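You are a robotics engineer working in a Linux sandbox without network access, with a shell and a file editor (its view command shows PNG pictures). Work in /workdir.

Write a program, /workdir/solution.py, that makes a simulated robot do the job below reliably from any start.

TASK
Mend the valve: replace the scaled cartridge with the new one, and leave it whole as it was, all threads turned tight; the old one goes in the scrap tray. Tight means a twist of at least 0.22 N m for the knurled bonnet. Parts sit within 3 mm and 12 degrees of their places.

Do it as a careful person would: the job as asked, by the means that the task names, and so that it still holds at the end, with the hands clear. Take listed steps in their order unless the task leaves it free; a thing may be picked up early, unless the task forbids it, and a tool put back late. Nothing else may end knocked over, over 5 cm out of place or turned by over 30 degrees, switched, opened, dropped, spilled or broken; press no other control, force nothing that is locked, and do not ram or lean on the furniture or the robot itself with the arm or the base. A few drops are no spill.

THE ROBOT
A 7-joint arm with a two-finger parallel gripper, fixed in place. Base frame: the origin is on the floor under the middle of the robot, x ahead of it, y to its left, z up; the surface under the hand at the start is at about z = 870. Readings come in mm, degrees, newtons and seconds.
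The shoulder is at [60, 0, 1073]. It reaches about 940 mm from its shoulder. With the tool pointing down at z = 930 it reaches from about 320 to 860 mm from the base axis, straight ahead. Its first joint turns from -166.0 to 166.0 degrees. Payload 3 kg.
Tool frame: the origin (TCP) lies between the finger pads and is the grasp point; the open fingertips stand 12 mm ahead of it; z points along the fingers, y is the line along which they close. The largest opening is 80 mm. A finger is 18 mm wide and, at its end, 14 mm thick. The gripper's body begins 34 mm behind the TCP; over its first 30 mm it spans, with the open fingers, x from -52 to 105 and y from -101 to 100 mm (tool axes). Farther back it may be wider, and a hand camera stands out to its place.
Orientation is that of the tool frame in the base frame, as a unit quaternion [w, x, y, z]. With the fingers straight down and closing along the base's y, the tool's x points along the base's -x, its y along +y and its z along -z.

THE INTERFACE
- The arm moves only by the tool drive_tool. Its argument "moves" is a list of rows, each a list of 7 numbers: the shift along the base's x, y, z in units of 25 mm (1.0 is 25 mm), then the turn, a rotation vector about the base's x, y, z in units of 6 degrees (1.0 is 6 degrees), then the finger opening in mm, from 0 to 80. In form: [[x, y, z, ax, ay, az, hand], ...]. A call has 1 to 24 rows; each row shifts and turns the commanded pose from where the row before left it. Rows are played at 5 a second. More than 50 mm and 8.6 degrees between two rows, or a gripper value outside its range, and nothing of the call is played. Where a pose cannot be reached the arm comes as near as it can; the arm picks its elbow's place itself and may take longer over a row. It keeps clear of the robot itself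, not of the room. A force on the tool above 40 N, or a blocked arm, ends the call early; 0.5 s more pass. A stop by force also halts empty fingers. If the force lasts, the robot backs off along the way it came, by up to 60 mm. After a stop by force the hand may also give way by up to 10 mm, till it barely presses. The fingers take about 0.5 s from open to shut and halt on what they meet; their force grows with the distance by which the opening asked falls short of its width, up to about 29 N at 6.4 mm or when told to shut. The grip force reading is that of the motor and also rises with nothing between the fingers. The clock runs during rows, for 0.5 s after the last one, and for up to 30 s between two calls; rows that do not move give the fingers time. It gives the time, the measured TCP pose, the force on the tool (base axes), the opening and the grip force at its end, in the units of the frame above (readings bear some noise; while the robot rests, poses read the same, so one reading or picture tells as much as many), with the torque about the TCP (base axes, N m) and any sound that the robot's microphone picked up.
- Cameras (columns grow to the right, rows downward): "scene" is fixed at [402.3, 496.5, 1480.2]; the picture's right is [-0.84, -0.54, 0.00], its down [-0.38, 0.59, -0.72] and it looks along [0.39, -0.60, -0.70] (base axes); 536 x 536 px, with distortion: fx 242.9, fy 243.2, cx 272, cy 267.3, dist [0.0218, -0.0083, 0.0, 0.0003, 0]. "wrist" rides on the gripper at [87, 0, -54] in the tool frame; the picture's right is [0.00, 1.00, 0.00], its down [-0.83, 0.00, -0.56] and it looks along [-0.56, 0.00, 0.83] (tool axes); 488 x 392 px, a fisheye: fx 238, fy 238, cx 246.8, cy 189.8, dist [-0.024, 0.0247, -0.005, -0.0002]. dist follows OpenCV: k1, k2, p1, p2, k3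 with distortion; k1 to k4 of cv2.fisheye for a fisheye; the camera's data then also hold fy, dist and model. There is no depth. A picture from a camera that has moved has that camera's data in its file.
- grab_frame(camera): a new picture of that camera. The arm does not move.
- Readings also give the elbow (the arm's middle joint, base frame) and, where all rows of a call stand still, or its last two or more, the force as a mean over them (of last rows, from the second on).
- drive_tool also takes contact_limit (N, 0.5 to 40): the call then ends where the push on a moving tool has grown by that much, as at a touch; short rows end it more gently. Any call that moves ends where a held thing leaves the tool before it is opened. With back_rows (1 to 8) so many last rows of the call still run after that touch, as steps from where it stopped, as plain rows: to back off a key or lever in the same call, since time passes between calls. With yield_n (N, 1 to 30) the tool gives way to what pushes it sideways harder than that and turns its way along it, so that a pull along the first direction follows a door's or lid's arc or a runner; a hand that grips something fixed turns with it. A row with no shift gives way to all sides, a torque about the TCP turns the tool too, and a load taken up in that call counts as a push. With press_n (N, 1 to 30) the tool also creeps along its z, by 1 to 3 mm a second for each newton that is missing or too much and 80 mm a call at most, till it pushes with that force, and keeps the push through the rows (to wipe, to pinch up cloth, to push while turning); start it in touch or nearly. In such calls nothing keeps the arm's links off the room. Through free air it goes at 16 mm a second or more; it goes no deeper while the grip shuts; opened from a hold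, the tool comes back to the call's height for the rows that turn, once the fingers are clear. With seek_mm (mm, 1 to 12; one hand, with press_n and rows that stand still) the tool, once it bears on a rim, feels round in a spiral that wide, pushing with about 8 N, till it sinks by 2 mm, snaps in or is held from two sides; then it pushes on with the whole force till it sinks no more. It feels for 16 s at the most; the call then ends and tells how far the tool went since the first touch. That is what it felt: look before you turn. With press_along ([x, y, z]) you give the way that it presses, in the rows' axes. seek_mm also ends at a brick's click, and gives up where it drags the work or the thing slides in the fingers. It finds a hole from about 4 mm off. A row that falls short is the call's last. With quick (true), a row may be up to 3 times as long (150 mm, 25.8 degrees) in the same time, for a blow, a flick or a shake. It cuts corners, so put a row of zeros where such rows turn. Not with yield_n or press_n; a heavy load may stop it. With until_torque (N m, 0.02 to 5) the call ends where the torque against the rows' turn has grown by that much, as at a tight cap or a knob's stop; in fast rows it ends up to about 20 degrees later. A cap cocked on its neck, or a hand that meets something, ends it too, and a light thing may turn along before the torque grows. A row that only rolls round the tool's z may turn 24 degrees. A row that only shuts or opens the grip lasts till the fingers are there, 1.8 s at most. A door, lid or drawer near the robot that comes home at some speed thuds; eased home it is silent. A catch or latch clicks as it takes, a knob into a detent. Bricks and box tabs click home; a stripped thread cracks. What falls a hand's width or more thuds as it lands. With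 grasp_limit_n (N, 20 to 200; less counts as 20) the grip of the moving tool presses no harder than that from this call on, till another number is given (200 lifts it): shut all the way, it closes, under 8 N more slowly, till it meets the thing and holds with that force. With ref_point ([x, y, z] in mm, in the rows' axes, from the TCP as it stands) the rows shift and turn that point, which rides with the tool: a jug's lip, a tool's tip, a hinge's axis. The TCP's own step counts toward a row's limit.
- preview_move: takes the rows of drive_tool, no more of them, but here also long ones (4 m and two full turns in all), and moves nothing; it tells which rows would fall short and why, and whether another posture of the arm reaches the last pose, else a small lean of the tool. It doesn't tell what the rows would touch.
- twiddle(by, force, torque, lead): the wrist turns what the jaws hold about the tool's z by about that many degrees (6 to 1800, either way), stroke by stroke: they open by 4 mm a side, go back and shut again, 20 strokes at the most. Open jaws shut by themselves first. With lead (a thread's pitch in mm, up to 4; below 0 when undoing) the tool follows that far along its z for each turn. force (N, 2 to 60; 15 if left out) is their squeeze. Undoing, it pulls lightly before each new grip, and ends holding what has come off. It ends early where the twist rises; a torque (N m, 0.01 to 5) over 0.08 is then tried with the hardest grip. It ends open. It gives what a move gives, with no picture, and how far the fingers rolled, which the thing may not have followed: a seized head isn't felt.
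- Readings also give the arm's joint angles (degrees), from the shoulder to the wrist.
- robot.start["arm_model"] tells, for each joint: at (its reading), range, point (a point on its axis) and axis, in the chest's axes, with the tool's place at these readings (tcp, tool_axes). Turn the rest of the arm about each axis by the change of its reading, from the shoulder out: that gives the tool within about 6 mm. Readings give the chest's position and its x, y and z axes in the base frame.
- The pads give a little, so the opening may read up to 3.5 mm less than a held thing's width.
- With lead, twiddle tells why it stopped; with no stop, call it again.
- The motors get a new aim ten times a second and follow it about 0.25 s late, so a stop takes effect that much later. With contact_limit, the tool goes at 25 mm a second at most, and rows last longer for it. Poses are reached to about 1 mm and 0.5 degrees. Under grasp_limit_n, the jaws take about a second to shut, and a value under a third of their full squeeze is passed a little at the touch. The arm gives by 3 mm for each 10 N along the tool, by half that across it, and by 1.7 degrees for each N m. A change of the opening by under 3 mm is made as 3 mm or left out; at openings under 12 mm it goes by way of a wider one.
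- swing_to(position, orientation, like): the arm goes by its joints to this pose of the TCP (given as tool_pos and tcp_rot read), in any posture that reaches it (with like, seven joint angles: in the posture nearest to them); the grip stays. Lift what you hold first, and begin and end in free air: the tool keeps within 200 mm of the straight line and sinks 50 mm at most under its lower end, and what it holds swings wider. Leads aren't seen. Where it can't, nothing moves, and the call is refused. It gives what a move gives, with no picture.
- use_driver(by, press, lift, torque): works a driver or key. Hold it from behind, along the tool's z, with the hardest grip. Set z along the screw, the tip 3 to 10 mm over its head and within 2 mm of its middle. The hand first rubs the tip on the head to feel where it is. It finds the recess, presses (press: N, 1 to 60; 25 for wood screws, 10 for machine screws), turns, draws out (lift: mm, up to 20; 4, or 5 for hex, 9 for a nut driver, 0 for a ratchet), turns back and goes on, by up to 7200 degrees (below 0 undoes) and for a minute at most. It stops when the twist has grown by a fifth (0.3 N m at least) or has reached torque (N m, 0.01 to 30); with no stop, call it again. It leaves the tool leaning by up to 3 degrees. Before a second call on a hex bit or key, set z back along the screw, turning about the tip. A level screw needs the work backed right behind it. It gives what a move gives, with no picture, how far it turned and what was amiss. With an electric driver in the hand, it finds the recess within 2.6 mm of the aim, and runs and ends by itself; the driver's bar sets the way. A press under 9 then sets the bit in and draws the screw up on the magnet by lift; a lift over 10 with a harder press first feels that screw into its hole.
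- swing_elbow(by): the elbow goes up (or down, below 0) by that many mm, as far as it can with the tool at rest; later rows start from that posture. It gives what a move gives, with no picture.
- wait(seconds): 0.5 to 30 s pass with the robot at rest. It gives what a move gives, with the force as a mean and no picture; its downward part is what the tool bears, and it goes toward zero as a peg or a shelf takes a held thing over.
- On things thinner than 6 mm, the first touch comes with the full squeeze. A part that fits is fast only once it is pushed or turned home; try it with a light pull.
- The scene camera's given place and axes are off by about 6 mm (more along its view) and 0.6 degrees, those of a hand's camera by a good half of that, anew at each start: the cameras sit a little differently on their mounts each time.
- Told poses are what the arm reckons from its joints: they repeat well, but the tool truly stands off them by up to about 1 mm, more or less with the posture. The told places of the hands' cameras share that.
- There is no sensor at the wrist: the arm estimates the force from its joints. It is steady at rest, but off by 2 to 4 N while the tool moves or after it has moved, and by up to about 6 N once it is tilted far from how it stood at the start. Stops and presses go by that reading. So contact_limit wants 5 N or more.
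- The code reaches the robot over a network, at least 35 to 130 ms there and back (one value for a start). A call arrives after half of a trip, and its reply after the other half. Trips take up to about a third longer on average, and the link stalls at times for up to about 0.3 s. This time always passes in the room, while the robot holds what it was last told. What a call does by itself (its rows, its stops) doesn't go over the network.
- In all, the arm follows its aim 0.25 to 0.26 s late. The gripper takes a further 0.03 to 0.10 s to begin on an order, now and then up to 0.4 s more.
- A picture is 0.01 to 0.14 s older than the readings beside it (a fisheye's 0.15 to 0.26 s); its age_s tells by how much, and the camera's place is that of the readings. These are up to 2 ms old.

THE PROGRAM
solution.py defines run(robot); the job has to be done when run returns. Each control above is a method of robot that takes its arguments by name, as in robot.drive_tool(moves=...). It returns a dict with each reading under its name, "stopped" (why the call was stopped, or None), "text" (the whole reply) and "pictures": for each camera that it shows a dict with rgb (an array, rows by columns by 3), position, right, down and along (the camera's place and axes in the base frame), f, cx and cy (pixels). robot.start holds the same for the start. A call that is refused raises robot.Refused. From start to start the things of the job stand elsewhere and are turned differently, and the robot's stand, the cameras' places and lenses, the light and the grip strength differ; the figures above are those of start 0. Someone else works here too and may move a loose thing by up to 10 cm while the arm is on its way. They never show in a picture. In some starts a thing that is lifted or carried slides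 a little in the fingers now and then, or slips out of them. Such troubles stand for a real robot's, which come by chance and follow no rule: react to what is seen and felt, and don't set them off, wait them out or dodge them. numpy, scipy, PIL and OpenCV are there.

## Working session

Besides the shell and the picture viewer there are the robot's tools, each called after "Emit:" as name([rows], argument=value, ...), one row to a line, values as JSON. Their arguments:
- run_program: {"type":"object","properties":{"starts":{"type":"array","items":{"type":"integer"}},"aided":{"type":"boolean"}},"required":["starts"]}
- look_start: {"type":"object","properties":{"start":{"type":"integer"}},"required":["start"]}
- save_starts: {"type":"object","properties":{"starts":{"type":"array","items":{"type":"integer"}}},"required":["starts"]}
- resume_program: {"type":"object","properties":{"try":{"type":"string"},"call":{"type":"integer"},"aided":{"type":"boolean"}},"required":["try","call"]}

Start 0 reads:
t: 0.0
tool_pos: [517.6, 71.7, 1244.5]
tcp_rot: [0.0, 0.0, 1.0, 0.0]
ft_force: [-0.1, 0.1, 0.0]
moment: [-0.02, 0.01, -0.01]
grip_width: 80.1
grasp_force: 0.0
joint angles: [5.9, -17.2, 2.5, 111.6, 0.8, 85.5, 8.2]
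elbow: [45.2, 2.1, 1399.1]
chest position: [0.1, -0.1, 1073.0]
chest axes: [[1.0, 0.0, 0.0], [0.0, 1.0, 0.0], [0.0, 0.0, 1.0]]
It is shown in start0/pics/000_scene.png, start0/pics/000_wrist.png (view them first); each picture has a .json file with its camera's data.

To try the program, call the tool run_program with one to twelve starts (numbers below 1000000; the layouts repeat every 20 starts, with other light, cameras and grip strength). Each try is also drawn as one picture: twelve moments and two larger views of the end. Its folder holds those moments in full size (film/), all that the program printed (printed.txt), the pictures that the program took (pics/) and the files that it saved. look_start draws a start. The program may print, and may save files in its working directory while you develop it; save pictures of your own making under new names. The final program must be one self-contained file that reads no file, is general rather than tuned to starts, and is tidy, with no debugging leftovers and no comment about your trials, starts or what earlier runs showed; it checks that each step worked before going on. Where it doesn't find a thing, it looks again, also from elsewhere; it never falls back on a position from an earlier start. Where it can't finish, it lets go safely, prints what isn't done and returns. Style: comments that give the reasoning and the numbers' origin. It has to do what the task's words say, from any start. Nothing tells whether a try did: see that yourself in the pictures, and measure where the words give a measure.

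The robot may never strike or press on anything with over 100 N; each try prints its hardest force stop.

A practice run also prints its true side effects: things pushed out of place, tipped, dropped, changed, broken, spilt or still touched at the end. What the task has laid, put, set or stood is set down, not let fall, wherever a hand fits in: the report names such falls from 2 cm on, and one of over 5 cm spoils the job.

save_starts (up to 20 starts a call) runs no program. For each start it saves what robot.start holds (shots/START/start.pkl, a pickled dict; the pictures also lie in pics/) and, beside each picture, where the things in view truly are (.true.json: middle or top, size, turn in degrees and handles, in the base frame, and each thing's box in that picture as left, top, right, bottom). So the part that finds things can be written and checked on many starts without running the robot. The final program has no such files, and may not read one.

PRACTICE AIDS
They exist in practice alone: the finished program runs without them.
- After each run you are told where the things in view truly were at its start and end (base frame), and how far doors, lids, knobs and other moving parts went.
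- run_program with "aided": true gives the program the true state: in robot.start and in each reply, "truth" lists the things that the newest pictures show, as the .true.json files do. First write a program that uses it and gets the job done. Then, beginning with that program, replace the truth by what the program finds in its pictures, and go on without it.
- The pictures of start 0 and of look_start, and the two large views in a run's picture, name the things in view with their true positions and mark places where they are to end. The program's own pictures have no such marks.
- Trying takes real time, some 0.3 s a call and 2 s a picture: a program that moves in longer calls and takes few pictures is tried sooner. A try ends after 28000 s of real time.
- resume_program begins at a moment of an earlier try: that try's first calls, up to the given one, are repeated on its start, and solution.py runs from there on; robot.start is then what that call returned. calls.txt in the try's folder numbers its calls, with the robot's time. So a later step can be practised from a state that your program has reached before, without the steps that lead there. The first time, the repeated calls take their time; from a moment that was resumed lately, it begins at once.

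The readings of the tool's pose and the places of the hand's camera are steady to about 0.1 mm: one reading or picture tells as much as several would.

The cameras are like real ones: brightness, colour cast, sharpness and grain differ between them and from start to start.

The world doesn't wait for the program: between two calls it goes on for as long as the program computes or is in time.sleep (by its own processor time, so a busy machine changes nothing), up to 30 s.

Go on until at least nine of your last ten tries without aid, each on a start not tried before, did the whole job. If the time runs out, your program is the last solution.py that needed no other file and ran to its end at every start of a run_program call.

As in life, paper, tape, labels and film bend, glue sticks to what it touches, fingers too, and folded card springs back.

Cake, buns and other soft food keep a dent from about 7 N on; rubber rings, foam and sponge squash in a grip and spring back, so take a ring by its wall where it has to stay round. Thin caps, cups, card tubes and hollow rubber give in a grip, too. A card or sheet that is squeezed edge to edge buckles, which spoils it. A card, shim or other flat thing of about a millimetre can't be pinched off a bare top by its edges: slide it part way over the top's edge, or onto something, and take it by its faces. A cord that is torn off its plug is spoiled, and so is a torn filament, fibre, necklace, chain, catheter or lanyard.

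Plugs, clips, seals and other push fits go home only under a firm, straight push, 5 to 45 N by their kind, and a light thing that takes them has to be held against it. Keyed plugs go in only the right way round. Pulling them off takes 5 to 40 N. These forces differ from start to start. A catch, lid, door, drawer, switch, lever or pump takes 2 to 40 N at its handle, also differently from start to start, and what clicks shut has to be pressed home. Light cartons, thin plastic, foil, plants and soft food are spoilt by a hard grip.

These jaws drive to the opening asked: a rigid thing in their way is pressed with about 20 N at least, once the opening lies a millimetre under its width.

```bash
cd /workdir; ls -laR . | head -50; cat start0/pics/*.json; nproc; free -g; python3 -c "import cv2, scipy, numpy; print(cv2.__version__, scipy.__version__, numpy.__version__)"
```

```text
.:
total 16
drwxr-xr-x  4 agent agent 4096 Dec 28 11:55 .
drwxr-xr-x 22 root  root  4096 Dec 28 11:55 ..
drwxr-xr-x  2 agent agent 4096 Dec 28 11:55 pics
drwxr-xr-x  3 agent agent 4096 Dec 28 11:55 start0

./pics:
total 8
drwxr-xr-x 2 agent agent 4096 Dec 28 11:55 .
drwxr-xr-x 4 agent agent 4096 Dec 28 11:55 ..

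./start0:
total 12
drwxr-xr-x 3 agent agent 4096 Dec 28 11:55 .
drwxr-xr-x 4 agent agent 4096 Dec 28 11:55 ..
drwxr-xr-x 2 agent agent 4096 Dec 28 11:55 pics

./start0/pics:
total 760
drwxr-xr-x 2 agent agent   4096 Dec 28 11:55 .
drwxr-xr-x 3 agent agent   4096 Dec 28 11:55 ..
-rw-r--r-- 1 agent agent    272 Jan  1  1970 000_scene.json
-rw-r--r-- 1 agent agent 445662 Jan  1  1970 000_scene.png
-rw-r--r-- 1 agent agent    267 Jan  1  1970 000_wrist.json
-rw-r--r-- 1 agent agent 311685 Jan  1  1970 000_wrist.png
{"position": [402.3, 496.5, 1480.2], "right": [-0.8422, -0.5392, 0.0], "down": [-0.3759, 0.5872, -0.7169], "along": [0.3865, -0.6037, -0.6972], "f": 242.9, "cx": 272.0, "cy": 267.3, "fy": 243.2, "dist": [0.0218, -0.0083, 0.0, 0.0003, 0], "model": "radial", "age_s": 0.046}{"position": [430.4, 71.9, 1297.0], "right": [0.0005, 1.0, -0.0013], "down": [0.8271, 0.0003, 0.562], "along": [0.562, -0.0013, -0.8271], "f": 238.0, "cx": 246.8, "cy": 189.8, "fy": 238.0, "dist": [-0.024, 0.0247, -0.005, -0.0002], "model": "fisheye", "age_s": 0.213}2
               total        used        free      shared  buff/cache   available
Mem:               3           0           3           0           0           3
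Swap:              0           0           0
4.12.0 1.16.1 2.3.5
```

View /workdir/start0/pics/000_scene.png

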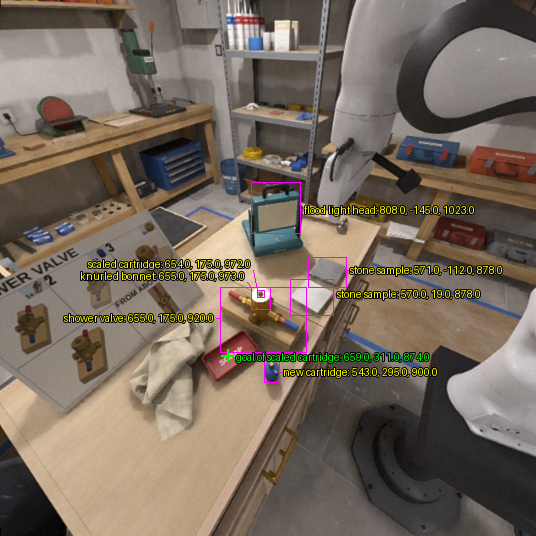

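View /workdir/start0/pics/000_wrist.png

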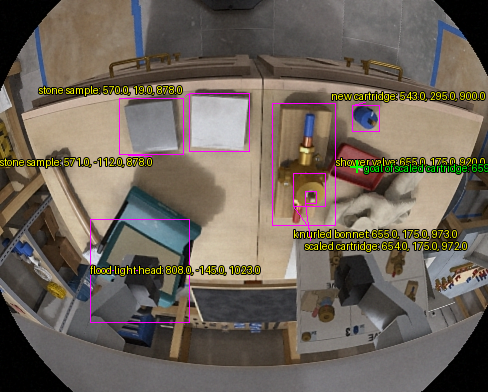

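Emit:
save_starts(starts=[0,1,2,3,4,5,6,7,8,9,10,11,12,13,14,15,16,17,18,19])

```text
shots/0: start.pkl, pics/000_scene.true.json, pics/000_wrist.true.json
shots/1: start.pkl, pics/000_scene.true.json, pics/000_wrist.true.json
shots/2: start.pkl, pics/000_scene.true.json, pics/000_wrist.true.json
shots/3: start.pkl, pics/000_scene.true.json, pics/000_wrist.true.json
shots/4: start.pkl, pics/000_scene.true.json, pics/000_wrist.true.json
shots/5: start.pkl, pics/000_scene.true.json, pics/000_wrist.true.json
shots/6: start.pkl, pics/000_scene.true.json, pics/000_wrist.true.json
shots/7: start.pkl, pics/000_scene.true.json, pics/000_wrist.true.json
shots/8: start.pkl, pics/000_scene.true.json, pics/000_wrist.true.json
shots/9: start.pkl, pics/000_scene.true.json, pics/000_wrist.true.json
shots/10: start.pkl, pics/000_scene.true.json, pics/000_wrist.true.json
shots/11: start.pkl, pics/000_scene.true.json, pics/000_wrist.true.json
shots/12: start.pkl, pics/000_scene.true.json, pics/000_wrist.true.json
shots/13: start.pkl, pics/000_scene.true.json, pics/000_wrist.true.json
shots/14: start.pkl, pics/000_scene.true.json, pics/000_wrist.true.json
shots/15: start.pkl, pics/000_scene.true.json, pics/000_wrist.true.json
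shots/16: start.pkl, pics/000_scene.true.json, pics/000_wrist.true.json
shots/17: start.pkl, pics/000_scene.true.json, pics/000_wrist.true.json
shots/18: start.pkl, pics/000_scene.true.json, pics/000_wrist.true.json
shots/19: start.pkl, pics/000_scene.true.json, pics/000_wrist.true.json
```

Emit:
look_start(start=1)

```text
t: 0.0
tool_pos: [387.1, -8.5, 1237.4]
tcp_rot: [0.001, -0.001, 1.0, 0.0]
ft_force: [0.0, 0.0, -0.1]
moment: [0.0, 0.0, 0.01]
grip_width: 80.0
grasp_force: 0.0
joint angles: [0.0, -41.2, -1.0, 131.7, -0.7, 89.4, -0.8]
elbow: [-85.7, -1.0, 1365.0]
chest position: [-0.2, 0.0, 1072.9]
chest axes: [[1.0, 0.0004, 0.0], [-0.0004, 1.0, 0.0], [0.0, 0.0, 1.0]]
pictures: runs/002_start1/pics/000_scene.png, runs/002_start1/pics/000_wrist.png
```

```bash
cd /workdir; ls shots/0 shots/0/pics; cat shots/0/pics/*.true.json; python3 -c "
import pickle
s=pickle.load(open('shots/0/start.pkl','rb'))
for k,v in s.items():
    if k!='pictures': print(k,':',v)
for k,v in s['pictures'].items():
    print(k,{a:(b if a!='rgb' else b.shape) for a,b in v.items()})
"
```

```text
shots/0:
pics
start.pkl

shots/0/pics:
000_scene.json
000_scene.png
000_scene.true.json
000_wrist.json
000_wrist.png
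000_wrist.true.json
{"time_s": 0.0, "things": [{"name": "new cartridge", "centre": [543.0, 295.0, 900.0], "size": [35.0, 38.0, 61.0], "yaw": -101.0, "tilt": 0, "foot_top_z": [870.0, 931.0], "box": [264, 360, 279, 382]}, {"name": "knurled bonnet", "centre": [655.0, 175.0, 973.0], "size": [51.0, 51.0, 28.0], "yaw": -90.0, "tilt": 0, "foot_top_z": [959.0, 987.0], "box": [251, 287, 270, 309]}, {"name": "scaled cartridge", "centre": [654.0, 175.0, 972.0], "size": [35.0, 38.0, 61.0], "yaw": -90.0, "tilt": 0, "foot_top_z": [942.0, 1003.0], "box": [257, 290, 264, 297]}, {"name": "tray", "top": [659.0, 311.0, 874.0], "size": [124.0, 69.0], "yaw": -108.0}, {"name": "stone sample", "centre": [570.0, 19.0, 878.0], "size": [100.0, 100.0, 16.0], "yaw": -96.0, "tilt": 0, "foot_top_z": [870.0, 886.0], "box": [290, 279, 333, 315]}, {"name": "shower valve", "centre": [655.0, 175.0, 920.0], "size": [92.0, 240.0, 100.0], "yaw": -90.0, "tilt": 0, "foot_top_z": [870.0, 970.0], "box": [220, 287, 306, 352]}, {"name": "stone sample", "centre": [571.0, -112.0, 878.0], "size": [100.0, 100.0, 16.0], "yaw": -90.0, "tilt": 0, "foot_top_z": [870.0, 886.0], "box": [308, 257, 346, 287]}, {"name": "flood light head", "centre": [808.0, -145.0, 1023.0], "handles": [[808.0, -145.0, 1120.0]], "moves": "turns", "axis": [0.64, 0.77, 0.0], "pivot": [808.0, -145.0, 1020.0], "now": 0.0, "shut_open": [0.0, 60.0], "box": [251, 182, 300, 233]}]}{"time_s": 0.0, "things": [{"name": "new cartridge", "centre": [543.0, 295.0, 900.0], "size": [35.0, 38.0, 61.0], "yaw": -101.0, "tilt": 0, "foot_top_z": [870.0, 931.0], "box": [352, 105, 379, 131]}, {"name": "knurled bonnet", "centre": [655.0, 175.0, 973.0], "size": [51.0, 51.0, 28.0], "yaw": -90.0, "tilt": 0, "foot_top_z": [959.0, 987.0], "box": [293, 173, 325, 206]}, {"name":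 "scaled cartridge", "centre": [654.0, 175.0, 972.0], "size": [35.0, 38.0, 61.0], "yaw": -90.0, "tilt": 0, "foot_top_z": [942.0, 1003.0], "box": [305, 191, 316, 203]}, {"name": "tray", "top": [659.0, 311.0, 874.0], "size": [124.0, 69.0], "yaw": -108.0}, {"name": "stone sample", "centre": [570.0, 19.0, 878.0], "size": [100.0, 100.0, 16.0], "yaw": -96.0, "tilt": 0, "foot_top_z": [870.0, 886.0], "box": [189, 93, 249, 151]}, {"name": "shower valve", "centre": [655.0, 175.0, 920.0], "size": [92.0, 240.0, 100.0], "yaw": -90.0, "tilt": 0, "foot_top_z": [870.0, 970.0], "box": [272, 103, 335, 225]}, {"name": "stone sample", "centre": [571.0, -112.0, 878.0], "size": [100.0, 100.0, 16.0], "yaw": -90.0, "tilt": 0, "foot_top_z": [870.0, 886.0], "box": [119, 98, 183, 154]}, {"name": "flood light head", "centre": [808.0, -145.0, 1023.0], "handles": [[808.0, -145.0, 1120.0]], "moves": "turns", "axis": [0.64, 0.77, 0.0], "pivot": [808.0, -145.0, 1020.0], "now": 0.0, "shut_open": [0.0, 60.0], "box": [90, 219, 189, 322]}]}stopped : None
text : t: 0.0
tool_pos: [517.6, 71.7, 1244.5]
tcp_rot: [0.0, 0.0, 1.0, 0.0]
ft_force: [-0.1, 0.1, 0.0]
moment: [-0.02, 0.01, -0.01]
grip_width: 80.1
grasp_force: 0.0
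joint angles: [5.9, -17.2, 2.5, 111.6, 0.8, 85.5, 8.2]
elbow: [45.2, 2.1, 1399.1]
chest position: [0.1, -0.1, 1073.0]
chest axes: [[1.0, 0.0, 0.0], [0.0, 1.0, 0.0], [0.0, 0.0, 1.0]]
t : 0.0
tool_pos : [517.6, 71.7, 1244.5]
tcp_rot : [0.0, 0.0, 1.0, 0.0]
ft_force : [-0.1, 0.1, 0.0]
moment : [-0.02, 0.01, -0.01]
grip_width : 80.1
grasp_force : 0.0
joint angles : [5.9, -17.2, 2.5, 111.6, 0.8, 85.5, 8.2]
elbow : [45.2, 2.1, 1399.1]
chest position : [0.1, -0.1, 1073.0]
chest axes : [[1.0, 0.0, 0.0], [0.0, 1.0, 0.0], [0.0, 0.0, 1.0]]
arm_model : {'at': [5.86, -17.16, 2.54, 111.62, 0.77, 85.5, 8.22], 'range': [[-164.0, 164.0], [-99.0, 99.0], [-164.0, 164.0], [6.0, 174.0], [-164.0, 164.0], [-33.0, 179.0], [-209.0, 119.0]], 'point': [[60.0, 0.0, 0.0], [60.0, 0.0, 0.0], [-32.7, -9.5, 301.9], [45.2, 2.2, 326.3], [430.3, 59.0, 378.5], [430.3, 59.0, 378.5], [517.5, 71.6, 271.5]], 'axis': [[0.0, 0.0, 1.0], [-0.1022, 0.9948, 0.0], [-0.2935, -0.0301, 0.9555], [-0.1442, 0.9895, -0.0131], [0.9867, 0.1428, -0.0781], [-0.1432, 0.9897, 0.0003], [0.0004, 0.0004, -1.0]], 'slides': [False, False, False, False, False, False, False], 'tcp': [517.5, 71.7, 171.5], 'tool_axes': [[-1.0, -0.0003, -0.0004], [-0.0003, 1.0, 0.0004], [0.0004, 0.0004, -1.0]]}
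scene {'position': array([ 402.3,  496.5, 1480.2]), 'right': array([-0.8422, -0.5392,  0.    ]), 'down': array([-0.3759,  0.5872, -0.7169]), 'along': array([ 0.3865, -0.6037, -0.6972]), 'f': 242.9, 'cx': 272.0, 'cy': 267.3, 'fy': 243.2, 'dist': array([ 0.0218, -0.0083,  0.    ,  0.0003,  0.    ]), 'model': 'radial', 'age_s': 0.046, 'rgb': (536, 536, 3)}
wrist {'position': array([ 430.4,   71.9, 1297. ]), 'right': array([ 5.0e-04,  1.0e+00, -1.3e-03]), 'down': array([8.271e-01, 3.000e-04, 5.620e-01]), 'along': array([ 0.562 , -0.0013, -0.8271]), 'f': 238.0, 'cx': 246.8, 'cy': 189.8, 'fy': 238.0, 'dist': array([-0.024 ,  0.0247, -0.005 , -0.0002]), 'model': 'fisheye', 'age_s': 0.213, 'rgb': (392, 488, 3)}
```

View /workdir/runs/002_start1/pics/000_scene.png

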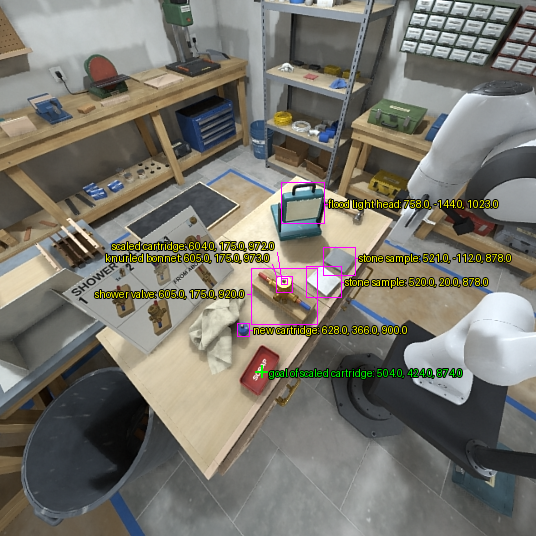

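View /workdir/runs/002_start1/pics/000_wrist.png

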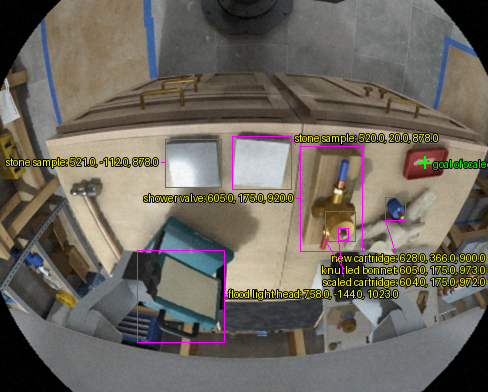

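```bash
cd /workdir; cat > tab.py <<'E'
import json,pickle
for i in range(20):
    s=pickle.load(open(f'shots/{i}/start.pkl','rb'))
    T={}
    for c in ('scene','wrist'):
        for t in json.load(open(f'shots/{i}/pics/000_{c}.true.json'))['things']:
            T[t['name']+(str(t.get('centre')) if t['name']=='stone sample' else '')]=t
    print(i,s['tool_pos'],s['tcp_rot'],s['pictures']['scene']['position'],s['pictures']['scene']['rgb'].shape,s['pictures']['wrist']['rgb'].shape, s['pictures']['wrist']['f'],s['chest position'])
    for n,t in sorted(T.items()):
        if n.startswith('stone'): continue
        print('    ',n,t.get('centre',t.get('top')),t.get('size'),t.get('yaw'),t.get('foot_top_z'))
E
python3 tab.py
python3 -c "
from PIL import Image
import pickle,numpy as np
for c in ('scene','wrist'):
  for k in range(2):
    ims=[pickle.load(open(f'shots/{i}/start.pkl','rb'))['pictures'][c]['rgb'] for i in range(k*10,k*10+10)]
    h=max(i.shape[0] for i in ims);w=max(i.shape[1] for i in ims)
    M=np.zeros((h*3,w*4,3),np.uint8)
    for j,i in enumerate(ims): M[(j//4)*h:(j//4)*h+i.shape[0],(j%4)*w:(j%4)*w+i.shape[1]]=i
    Image.fromarray(M).save(f'm_{c}{k}.png')
"
```

```text
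0 [517.6, 71.7, 1244.5] [0.0, 0.0, 1.0, 0.0] [ 402.3  496.5 1480.2] (536, 536, 3) (392, 488, 3) 238.0 [0.1, -0.1, 1073.0]
     flood light head [808.0, -145.0, 1023.0] None None None
     knurled bonnet [655.0, 175.0, 973.0] [51.0, 51.0, 28.0] -90.0 [959.0, 987.0]
     new cartridge [543.0, 295.0, 900.0] [35.0, 38.0, 61.0] -101.0 [870.0, 931.0]
     scaled cartridge [654.0, 175.0, 972.0] [35.0, 38.0, 61.0] -90.0 [942.0, 1003.0]
     shower valve [655.0, 175.0, 920.0] [92.0, 240.0, 100.0] -90.0 [870.0, 970.0]
     tray [659.0, 311.0, 874.0] [124.0, 69.0] -108.0 None
1 [387.1, -8.5, 1237.4] [0.001, -0.001, 1.0, 0.0] [ 402.   497.4 1633.3] (536, 536, 3) (392, 488, 3) 238.0 [-0.2, 0.0, 1072.9]
     flood light head [758.0, -144.0, 1023.0] None None None
     knurled bonnet [605.0, 175.0, 973.0] [51.0, 51.0, 28.0] -90.0 [959.0, 987.0]
     new cartridge [628.0, 366.0, 900.0] [35.0, 38.0, 61.0] -61.0 [870.0, 931.0]
     scaled cartridge [604.0, 175.0, 972.0] [35.0, 38.0, 61.0] -90.0 [942.0, 1003.0]
     shower valve [605.0, 175.0, 920.0] [92.0, 240.0, 100.0] -90.0 [870.0, 970.0]
     tray [504.0, 424.0, 874.0] [124.0, 69.0] -82.0 None
2 [215.6, 356.6, 1208.1] [-0.002, 0.0, 1.0, 0.003] [ 399.1  648.6 1632.5] (536, 536, 3) (392, 488, 3) 238.0 [0.0, -0.1, 1072.8]
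     knurled bonnet [605.0, 225.0, 973.0] [51.0, 51.0, 28.0] -90.0 [959.0, 987.0]
     new cartridge [530.0, 326.0, 900.0] [35.0, 38.0, 61.0] 5.0 [870.0, 931.0]
     scaled cartridge [604.0, 225.0, 972.0] [35.0, 38.0, 61.0] -90.0 [942.0, 1003.0]
     tray [508.0, 466.0, 874.0] [124.0, 69.0] -84.0 None
3 [391.5, 141.4, 1220.3] [0.0, 0.0, 1.0, 0.0] [ 223.7 -495.9 1476.3] (536, 536, 3) (392, 488, 3) 238.0 [-0.0, -0.1, 1073.0]
     knurled bonnet [605.0, 225.0, 973.0] [51.0, 51.0, 28.0] -90.0 [959.0, 987.0]
     new cartridge [475.0, 367.0, 900.0] [35.0, 38.0, 61.0] 118.0 [870.0, 931.0]
     scaled cartridge [604.0, 225.0, 972.0] [35.0, 38.0, 61.0] -90.0 [942.0, 1003.0]
     shower valve [605.0, 225.0, 920.0] [92.0, 240.0, 100.0] -90.0 [870.0, 970.0]
     tray [502.0, 505.0, 874.0] [124.0, 69.0] -84.0 None
4 [466.7, 259.8, 1183.8] [0.002, -0.002, 1.0, 0.0] [ 223.3  647.2 1634.1] (536, 536, 3) (392, 488, 3) 238.0 [-0.1, -0.1, 1072.9]
     knurled bonnet [655.0, 225.0, 973.0] [51.0, 51.0, 28.0] -90.0 [959.0, 987.0]
     new cartridge [609.0, 330.0, 900.0] [35.0, 38.0, 61.0] -98.0 [870.0, 931.0]
     scaled cartridge [654.0, 225.0, 972.0] [35.0, 38.0, 61.0] -90.0 [942.0, 1003.0]
     scrap tray [545.0, 438.0, 881.0] [130.0, 75.0, 22.0] -91.0 [870.0, 892.0]
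     shower valve [655.0, 225.0, 920.0] [92.0, 240.0, 100.0] -90.0 [870.0, 970.0]
     tray [545.0, 438.0, 874.0] [124.0, 69.0] -91.0 None
5 [338.6, 333.8, 1136.7] [0.0, -0.002, 1.0, 0.001] [ 400.9  647.5 1472.9] (536, 536, 3) (392, 488, 3) 238.0 [-0.0, 0.1, 1073.0]
     knurled bonnet [605.0, 225.0, 973.0] [51.0, 51.0, 28.0] -90.0 [959.0, 987.0]
     new cartridge [531.0, 319.0, 900.0] [35.0, 38.0, 61.0] -159.0 [870.0, 931.0]
     scaled cartridge [604.0, 225.0, 972.0] [35.0, 38.0, 61.0] -90.0 [942.0, 1003.0]
     scrap tray [520.0, 462.0, 881.0] [130.0, 75.0, 22.0] -112.0 [870.0, 892.0]
     shower valve [605.0, 225.0, 920.0] [92.0, 240.0, 100.0] -90.0 [870.0, 970.0]
     tray [520.0, 462.0, 874.0] [124.0, 69.0] -112.0 None
6 [339.1, 323.4, 1136.2] [0.0, 0.001, 1.0, 0.0] [ 402.   500.6 1631.6] (536, 536, 3) (392, 488, 3) 238.0 [0.2, -0.1, 1072.9]
     knurled bonnet [705.0, 225.0, 973.0] [51.0, 51.0, 28.0] -90.0 [959.0, 987.0]
     new cartridge [687.0, 312.0, 900.0] [35.0, 38.0, 61.0] 139.0 [870.0, 931.0]
     scaled cartridge [704.0, 225.0, 972.0] [35.0, 38.0, 61.0] -90.0 [942.0, 1003.0]
     scrap tray [621.0, 493.0, 881.0] [130.0, 75.0, 22.0] -106.0 [870.0, 892.0]
     shower valve [705.0, 225.0, 920.0] [92.0, 240.0, 100.0] -90.0 [870.0, 970.0]
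     tray [621.0, 493.0, 874.0] [124.0, 69.0] -106.0 None
7 [480.5, 2.4, 1176.8] [0.0, 0.0, 1.0, 0.0] [ 223.1  647.5 1633.8] (536, 536, 3) (392, 488, 3) 238.0 [-0.0, -0.0, 1072.9]
     flood light head [758.0, -145.0, 1023.0] None None None
     knurled bonnet [605.0, 175.0, 973.0] [51.0, 51.0, 28.0] -90.0 [959.0, 987.0]
     new cartridge [501.0, 280.0, 900.0] [35.0, 38.0, 61.0] -85.0 [870.0, 931.0]
     scaled cartridge [604.0, 175.0, 972.0] [35.0, 38.0, 61.0] -90.0 [942.0, 1003.0]
     shower valve [605.0, 175.0, 920.0] [92.0, 240.0, 100.0] -90.0 [870.0, 970.0]
     tray [496.0, 404.0, 874.0] [124.0, 69.0] -92.0 None
8 [449.1, -83.4, 1209.8] [0.0, 0.0, 1.0, 0.0] [  53.9 -645.7 1477.2] (536, 536, 3) (392, 488, 3) 238.0 [-0.1, -0.0, 1073.0]
     flood light head [758.0, -244.0, 1023.0] None None None
     knurled bonnet [605.0, 75.0, 973.0] [51.0, 51.0, 28.0] -90.0 [959.0, 987.0]
     new cartridge [466.0, 183.0, 900.0] [35.0, 38.0, 61.0] -112.0 [870.0, 931.0]
     scaled cartridge [604.0, 75.0, 972.0] [35.0, 38.0, 61.0] -90.0 [942.0, 1003.0]
     shower valve [605.0, 75.0, 920.0] [92.0, 240.0, 100.0] -90.0 [870.0, 970.0]
     tray [516.0, 293.0, 874.0] [124.0, 69.0] -99.0 None
9 [349.3, 172.2, 1164.6] [0.0, 0.0, 1.0, 0.0] [ 222.6  648.2 1633.1] (536, 536, 3) (392, 488, 3) 238.0 [-0.0, -0.1, 1072.9]
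     knurled bonnet [555.0, 175.0, 973.0] [51.0, 51.0, 28.0] -90.0 [959.0, 987.0]
     new cartridge [461.0, 286.0, 900.0] [35.0, 38.0, 61.0] 35.0 [870.0, 931.0]
     scaled cartridge [554.0, 175.0, 972.0] [35.0, 38.0, 61.0] -90.0 [942.0, 1003.0]
     scrap tray [471.0, 421.0, 881.0] [130.0, 75.0, 22.0] -82.0 [870.0, 892.0]
     shower valve [555.0, 175.0, 920.0] [92.0, 240.0, 100.0] -90.0 [870.0, 970.0]
     tray [471.0, 421.0, 874.0] [124.0, 69.0] -82.0 None
10 [441.7, 222.5, 1194.0] [0.0, 0.0, 1.0, 0.0] [  50.2 -646.  1633.8] (536, 536, 3) (392, 488, 3) 238.0 [0.1, 0.1, 1073.0]
     knurled bonnet [605.0, 225.0, 973.0] [51.0, 51.0, 28.0] -90.0 [959.0, 987.0]
     new cartridge [509.0, 346.0, 900.0] [35.0, 38.0, 61.0] -10.0 [870.0, 931.0]
     scaled cartridge [604.0, 225.0, 972.0] [35.0, 38.0, 61.0] -90.0 [942.0, 1003.0]
     scrap tray [530.0, 459.0, 881.0] [130.0, 75.0, 22.0] -78.0 [870.0, 892.0]
     shower valve [605.0, 225.0, 920.0] [92.0, 240.0, 100.0] -90.0 [870.0, 970.0]
     tray [530.0, 459.0, 874.0] [124.0, 69.0] -78.0 None
11 [401.6, 85.9, 1221.0] [0.0, -0.001, 1.0, -0.001] [ 222.8  497.3 1473.7] (536, 536, 3) (392, 488, 3) 238.0 [0.1, 0.0, 1072.8]
     flood light head [658.0, -95.0, 1023.0] None None None
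     knurled bonnet [505.0, 225.0, 973.0] [51.0, 51.0, 28.0] -90.0 [959.0, 987.0]
     new cartridge [418.0, 328.0, 900.0] [35.0, 38.0, 61.0] 47.0 [870.0, 931.0]
     scaled cartridge [504.0, 225.0, 972.0] [35.0, 38.0, 61.0] -90.0 [942.0, 1003.0]
     shower valve [505.0, 225.0, 920.0] [92.0, 240.0, 100.0] -90.0 [870.0, 970.0]
     tray [421.0, 474.0, 874.0] [124.0, 69.0] -87.0 None
12 [388.3, -95.2, 1141.2] [-0.001, -0.003, 1.0, 0.0] [ 401.3  497.  1633.2] (536, 536, 3) (392, 488, 3) 238.0 [0.1, -0.2, 1073.0]
     cup hinge [520.0, -138.0, 725.0] [100.0, 62.0, 14.0] 13.0 [718.0, 732.0]
     flood light head [758.0, -194.0, 1023.0] None None None
     knurled bonnet [605.0, 125.0, 973.0] [51.0, 51.0, 28.0] -90.0 [959.0, 987.0]
     new cartridge [450.0, 257.0, 900.0] [35.0, 38.0, 61.0] -66.0 [870.0, 931.0]
     scaled cartridge [604.0, 125.0, 972.0] [35.0, 38.0, 61.0] -90.0 [942.0, 1003.0]
     shower valve [605.0, 125.0, 920.0] [92.0, 240.0, 100.0] -90.0 [870.0, 970.0]
     tray [558.0, 311.0, 874.0] [124.0, 69.0] -93.0 None
13 [458.9, -97.2, 1159.8] [0.0, 0.0, 1.0, 0.0] [ 400.9  496.2 1473.7] (536, 536, 3) (392, 488, 3) 238.0 [0.1, -0.0, 1072.9]
     flood light head [758.0, -194.0, 1023.0] None None None
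     knurled bonnet [605.0, 125.0, 973.0] [51.0, 51.0, 28.0] -90.0 [959.0, 987.0]
     new cartridge [519.0, 241.0, 900.0] [35.0, 38.0, 61.0] -103.0 [870.0, 931.0]
     scaled cartridge [604.0, 125.0, 972.0] [35.0, 38.0, 61.0] -90.0 [942.0, 1003.0]
     shower valve [605.0, 125.0, 920.0] [92.0, 240.0, 100.0] -90.0 [870.0, 970.0]
     tray [502.0, 380.0, 874.0] [124.0, 69.0] -89.0 None
14 [336.3, 245.3, 1242.9] [0.0, -0.001, 1.0, -0.001] [  55.2  498.9 1475.5] (536, 536, 3) (392, 488, 3) 238.0 [-0.2, 0.1, 1073.0]
     knurled bonnet [555.0, 175.0, 973.0] [51.0, 51.0, 28.0] -90.0 [959.0, 987.0]
     new cartridge [455.0, 262.0, 900.0] [35.0, 38.0, 61.0] -157.0 [870.0, 931.0]
     scaled cartridge [554.0, 175.0, 972.0] [35.0, 38.0, 61.0] -90.0 [942.0, 1003.0]
     scrap tray [465.0, 422.0, 881.0] [130.0, 75.0, 22.0] -99.0 [870.0, 892.0]
     shower valve [555.0, 175.0, 920.0] [92.0, 240.0, 100.0] -90.0 [870.0, 970.0]
     tray [465.0, 422.0, 874.0] [124.0, 69.0] -99.0 None
15 [447.7, 254.3, 1147.8] [0.0, 0.0, 1.0, 0.0] [ 223.5  648.6 1633.6] (536, 536, 3) (392, 488, 3) 238.0 [0.1, -0.1, 1073.0]
     canvas drop cloth [717.0, 495.0, 891.0] None None None
     flood light head [758.0, -44.0, 1023.0] None None None
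     knurled bonnet [605.0, 275.0, 973.0] [51.0, 51.0, 28.0] -90.0 [959.0, 987.0]
     new cartridge [468.0, 419.0, 900.0] [35.0, 38.0, 61.0] -94.0 [870.0, 931.0]
     scaled cartridge [603.0, 275.0, 972.0] [35.0, 38.0, 61.0] -90.0 [942.0, 1003.0]
     scrap tray [580.0, 423.0, 881.0] [130.0, 75.0, 22.0] -123.0 [870.0, 892.0]
     shower valve [605.0, 275.0, 920.0] [92.0, 240.0, 100.0] -90.0 [870.0, 970.0]
     tray [580.0, 423.0, 874.0] [124.0, 69.0] -123.0 None
16 [407.3, 24.7, 1165.2] [0.0, 0.0, 1.0, 0.0] [ 220.8 -644.3 1477.8] (536, 536, 3) (392, 488, 3) 238.0 [-0.0, -0.2, 1072.9]
     flood light head [708.0, -145.0, 1023.0] None None None
     knurled bonnet [555.0, 175.0, 973.0] [51.0, 51.0, 28.0] -90.0 [959.0, 987.0]
     new cartridge [403.0, 337.0, 900.0] [35.0, 38.0, 61.0] -95.0 [870.0, 931.0]
     scaled cartridge [554.0, 175.0, 972.0] [35.0, 38.0, 61.0] -90.0 [942.0, 1003.0]
     shower valve [555.0, 175.0, 920.0] [92.0, 240.0, 100.0] -90.0 [870.0, 970.0]
     tray [505.0, 370.0, 874.0] [124.0, 69.0] -90.0 None
17 [283.3, 332.5, 1160.5] [0.001, 0.0, 1.0, 0.001] [ 400.5  496.5 1479.6] (536, 536, 3) (392, 488, 3) 238.0 [-0.0, -0.1, 1072.9]
     knurled bonnet [555.0, 225.0, 973.0] [51.0, 51.0, 28.0] -90.0 [959.0, 987.0]
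     new cartridge [455.0, 311.0, 900.0] [35.0, 38.0, 61.0] -81.0 [870.0, 931.0]
     scaled cartridge [554.0, 225.0, 972.0] [35.0, 38.0, 61.0] -90.0 [942.0, 1003.0]
     scrap tray [552.0, 361.0, 881.0] [130.0, 75.0, 22.0] -88.0 [870.0, 892.0]
     shower valve [555.0, 225.0, 920.0] [92.0, 240.0, 100.0] -90.0 [870.0, 970.0]
     tray [552.0, 361.0, 874.0] [124.0, 69.0] -88.0 None
18 [524.8, 135.1, 1195.5] [0.0, 0.0, 1.0, 0.0] [ 223.2 -495.9 1475.5] (536, 536, 3) (392, 488, 3) 238.0 [-0.3, 0.1, 1073.1]
     canvas drop cloth [767.0, 345.0, 891.0] None None None
     knurled bonnet [655.0, 125.0, 973.0] [51.0, 51.0, 28.0] -90.0 [959.0, 987.0]
     new cartridge [654.0, 309.0, 900.0] [35.0, 38.0, 61.0] -55.0 [870.0, 931.0]
     scaled cartridge [654.0, 125.0, 972.0] [35.0, 38.0, 61.0] -90.0 [942.0, 1003.0]
     scrap tray [558.0, 405.0, 881.0] [130.0, 75.0, 22.0] -85.0 [870.0, 892.0]
     shower valve [655.0, 125.0, 920.0] [92.0, 240.0, 100.0] -90.0 [870.0, 970.0]
     tray [558.0, 405.0, 874.0] [124.0, 69.0] -85.0 None
19 [259.3, 458.9, 1243.3] [0.0, 0.0, 1.0, 0.0] [ 399.1  647.  1473.2] (536, 536, 3) (392, 488, 3) 238.0 [-0.0, -0.0, 1073.0]
     knurled bonnet [655.0, 125.0, 973.0] [51.0, 51.0, 28.0] -90.0 [959.0, 987.0]
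     new cartridge [567.0, 228.0, 900.0] [35.0, 38.0, 61.0] -169.0 [870.0, 931.0]
     scaled cartridge [654.0, 125.0, 972.0] [35.0, 38.0, 61.0] -90.0 [942.0, 1003.0]
     tray [575.0, 390.0, 874.0] [124.0, 69.0] -79.0 None
```

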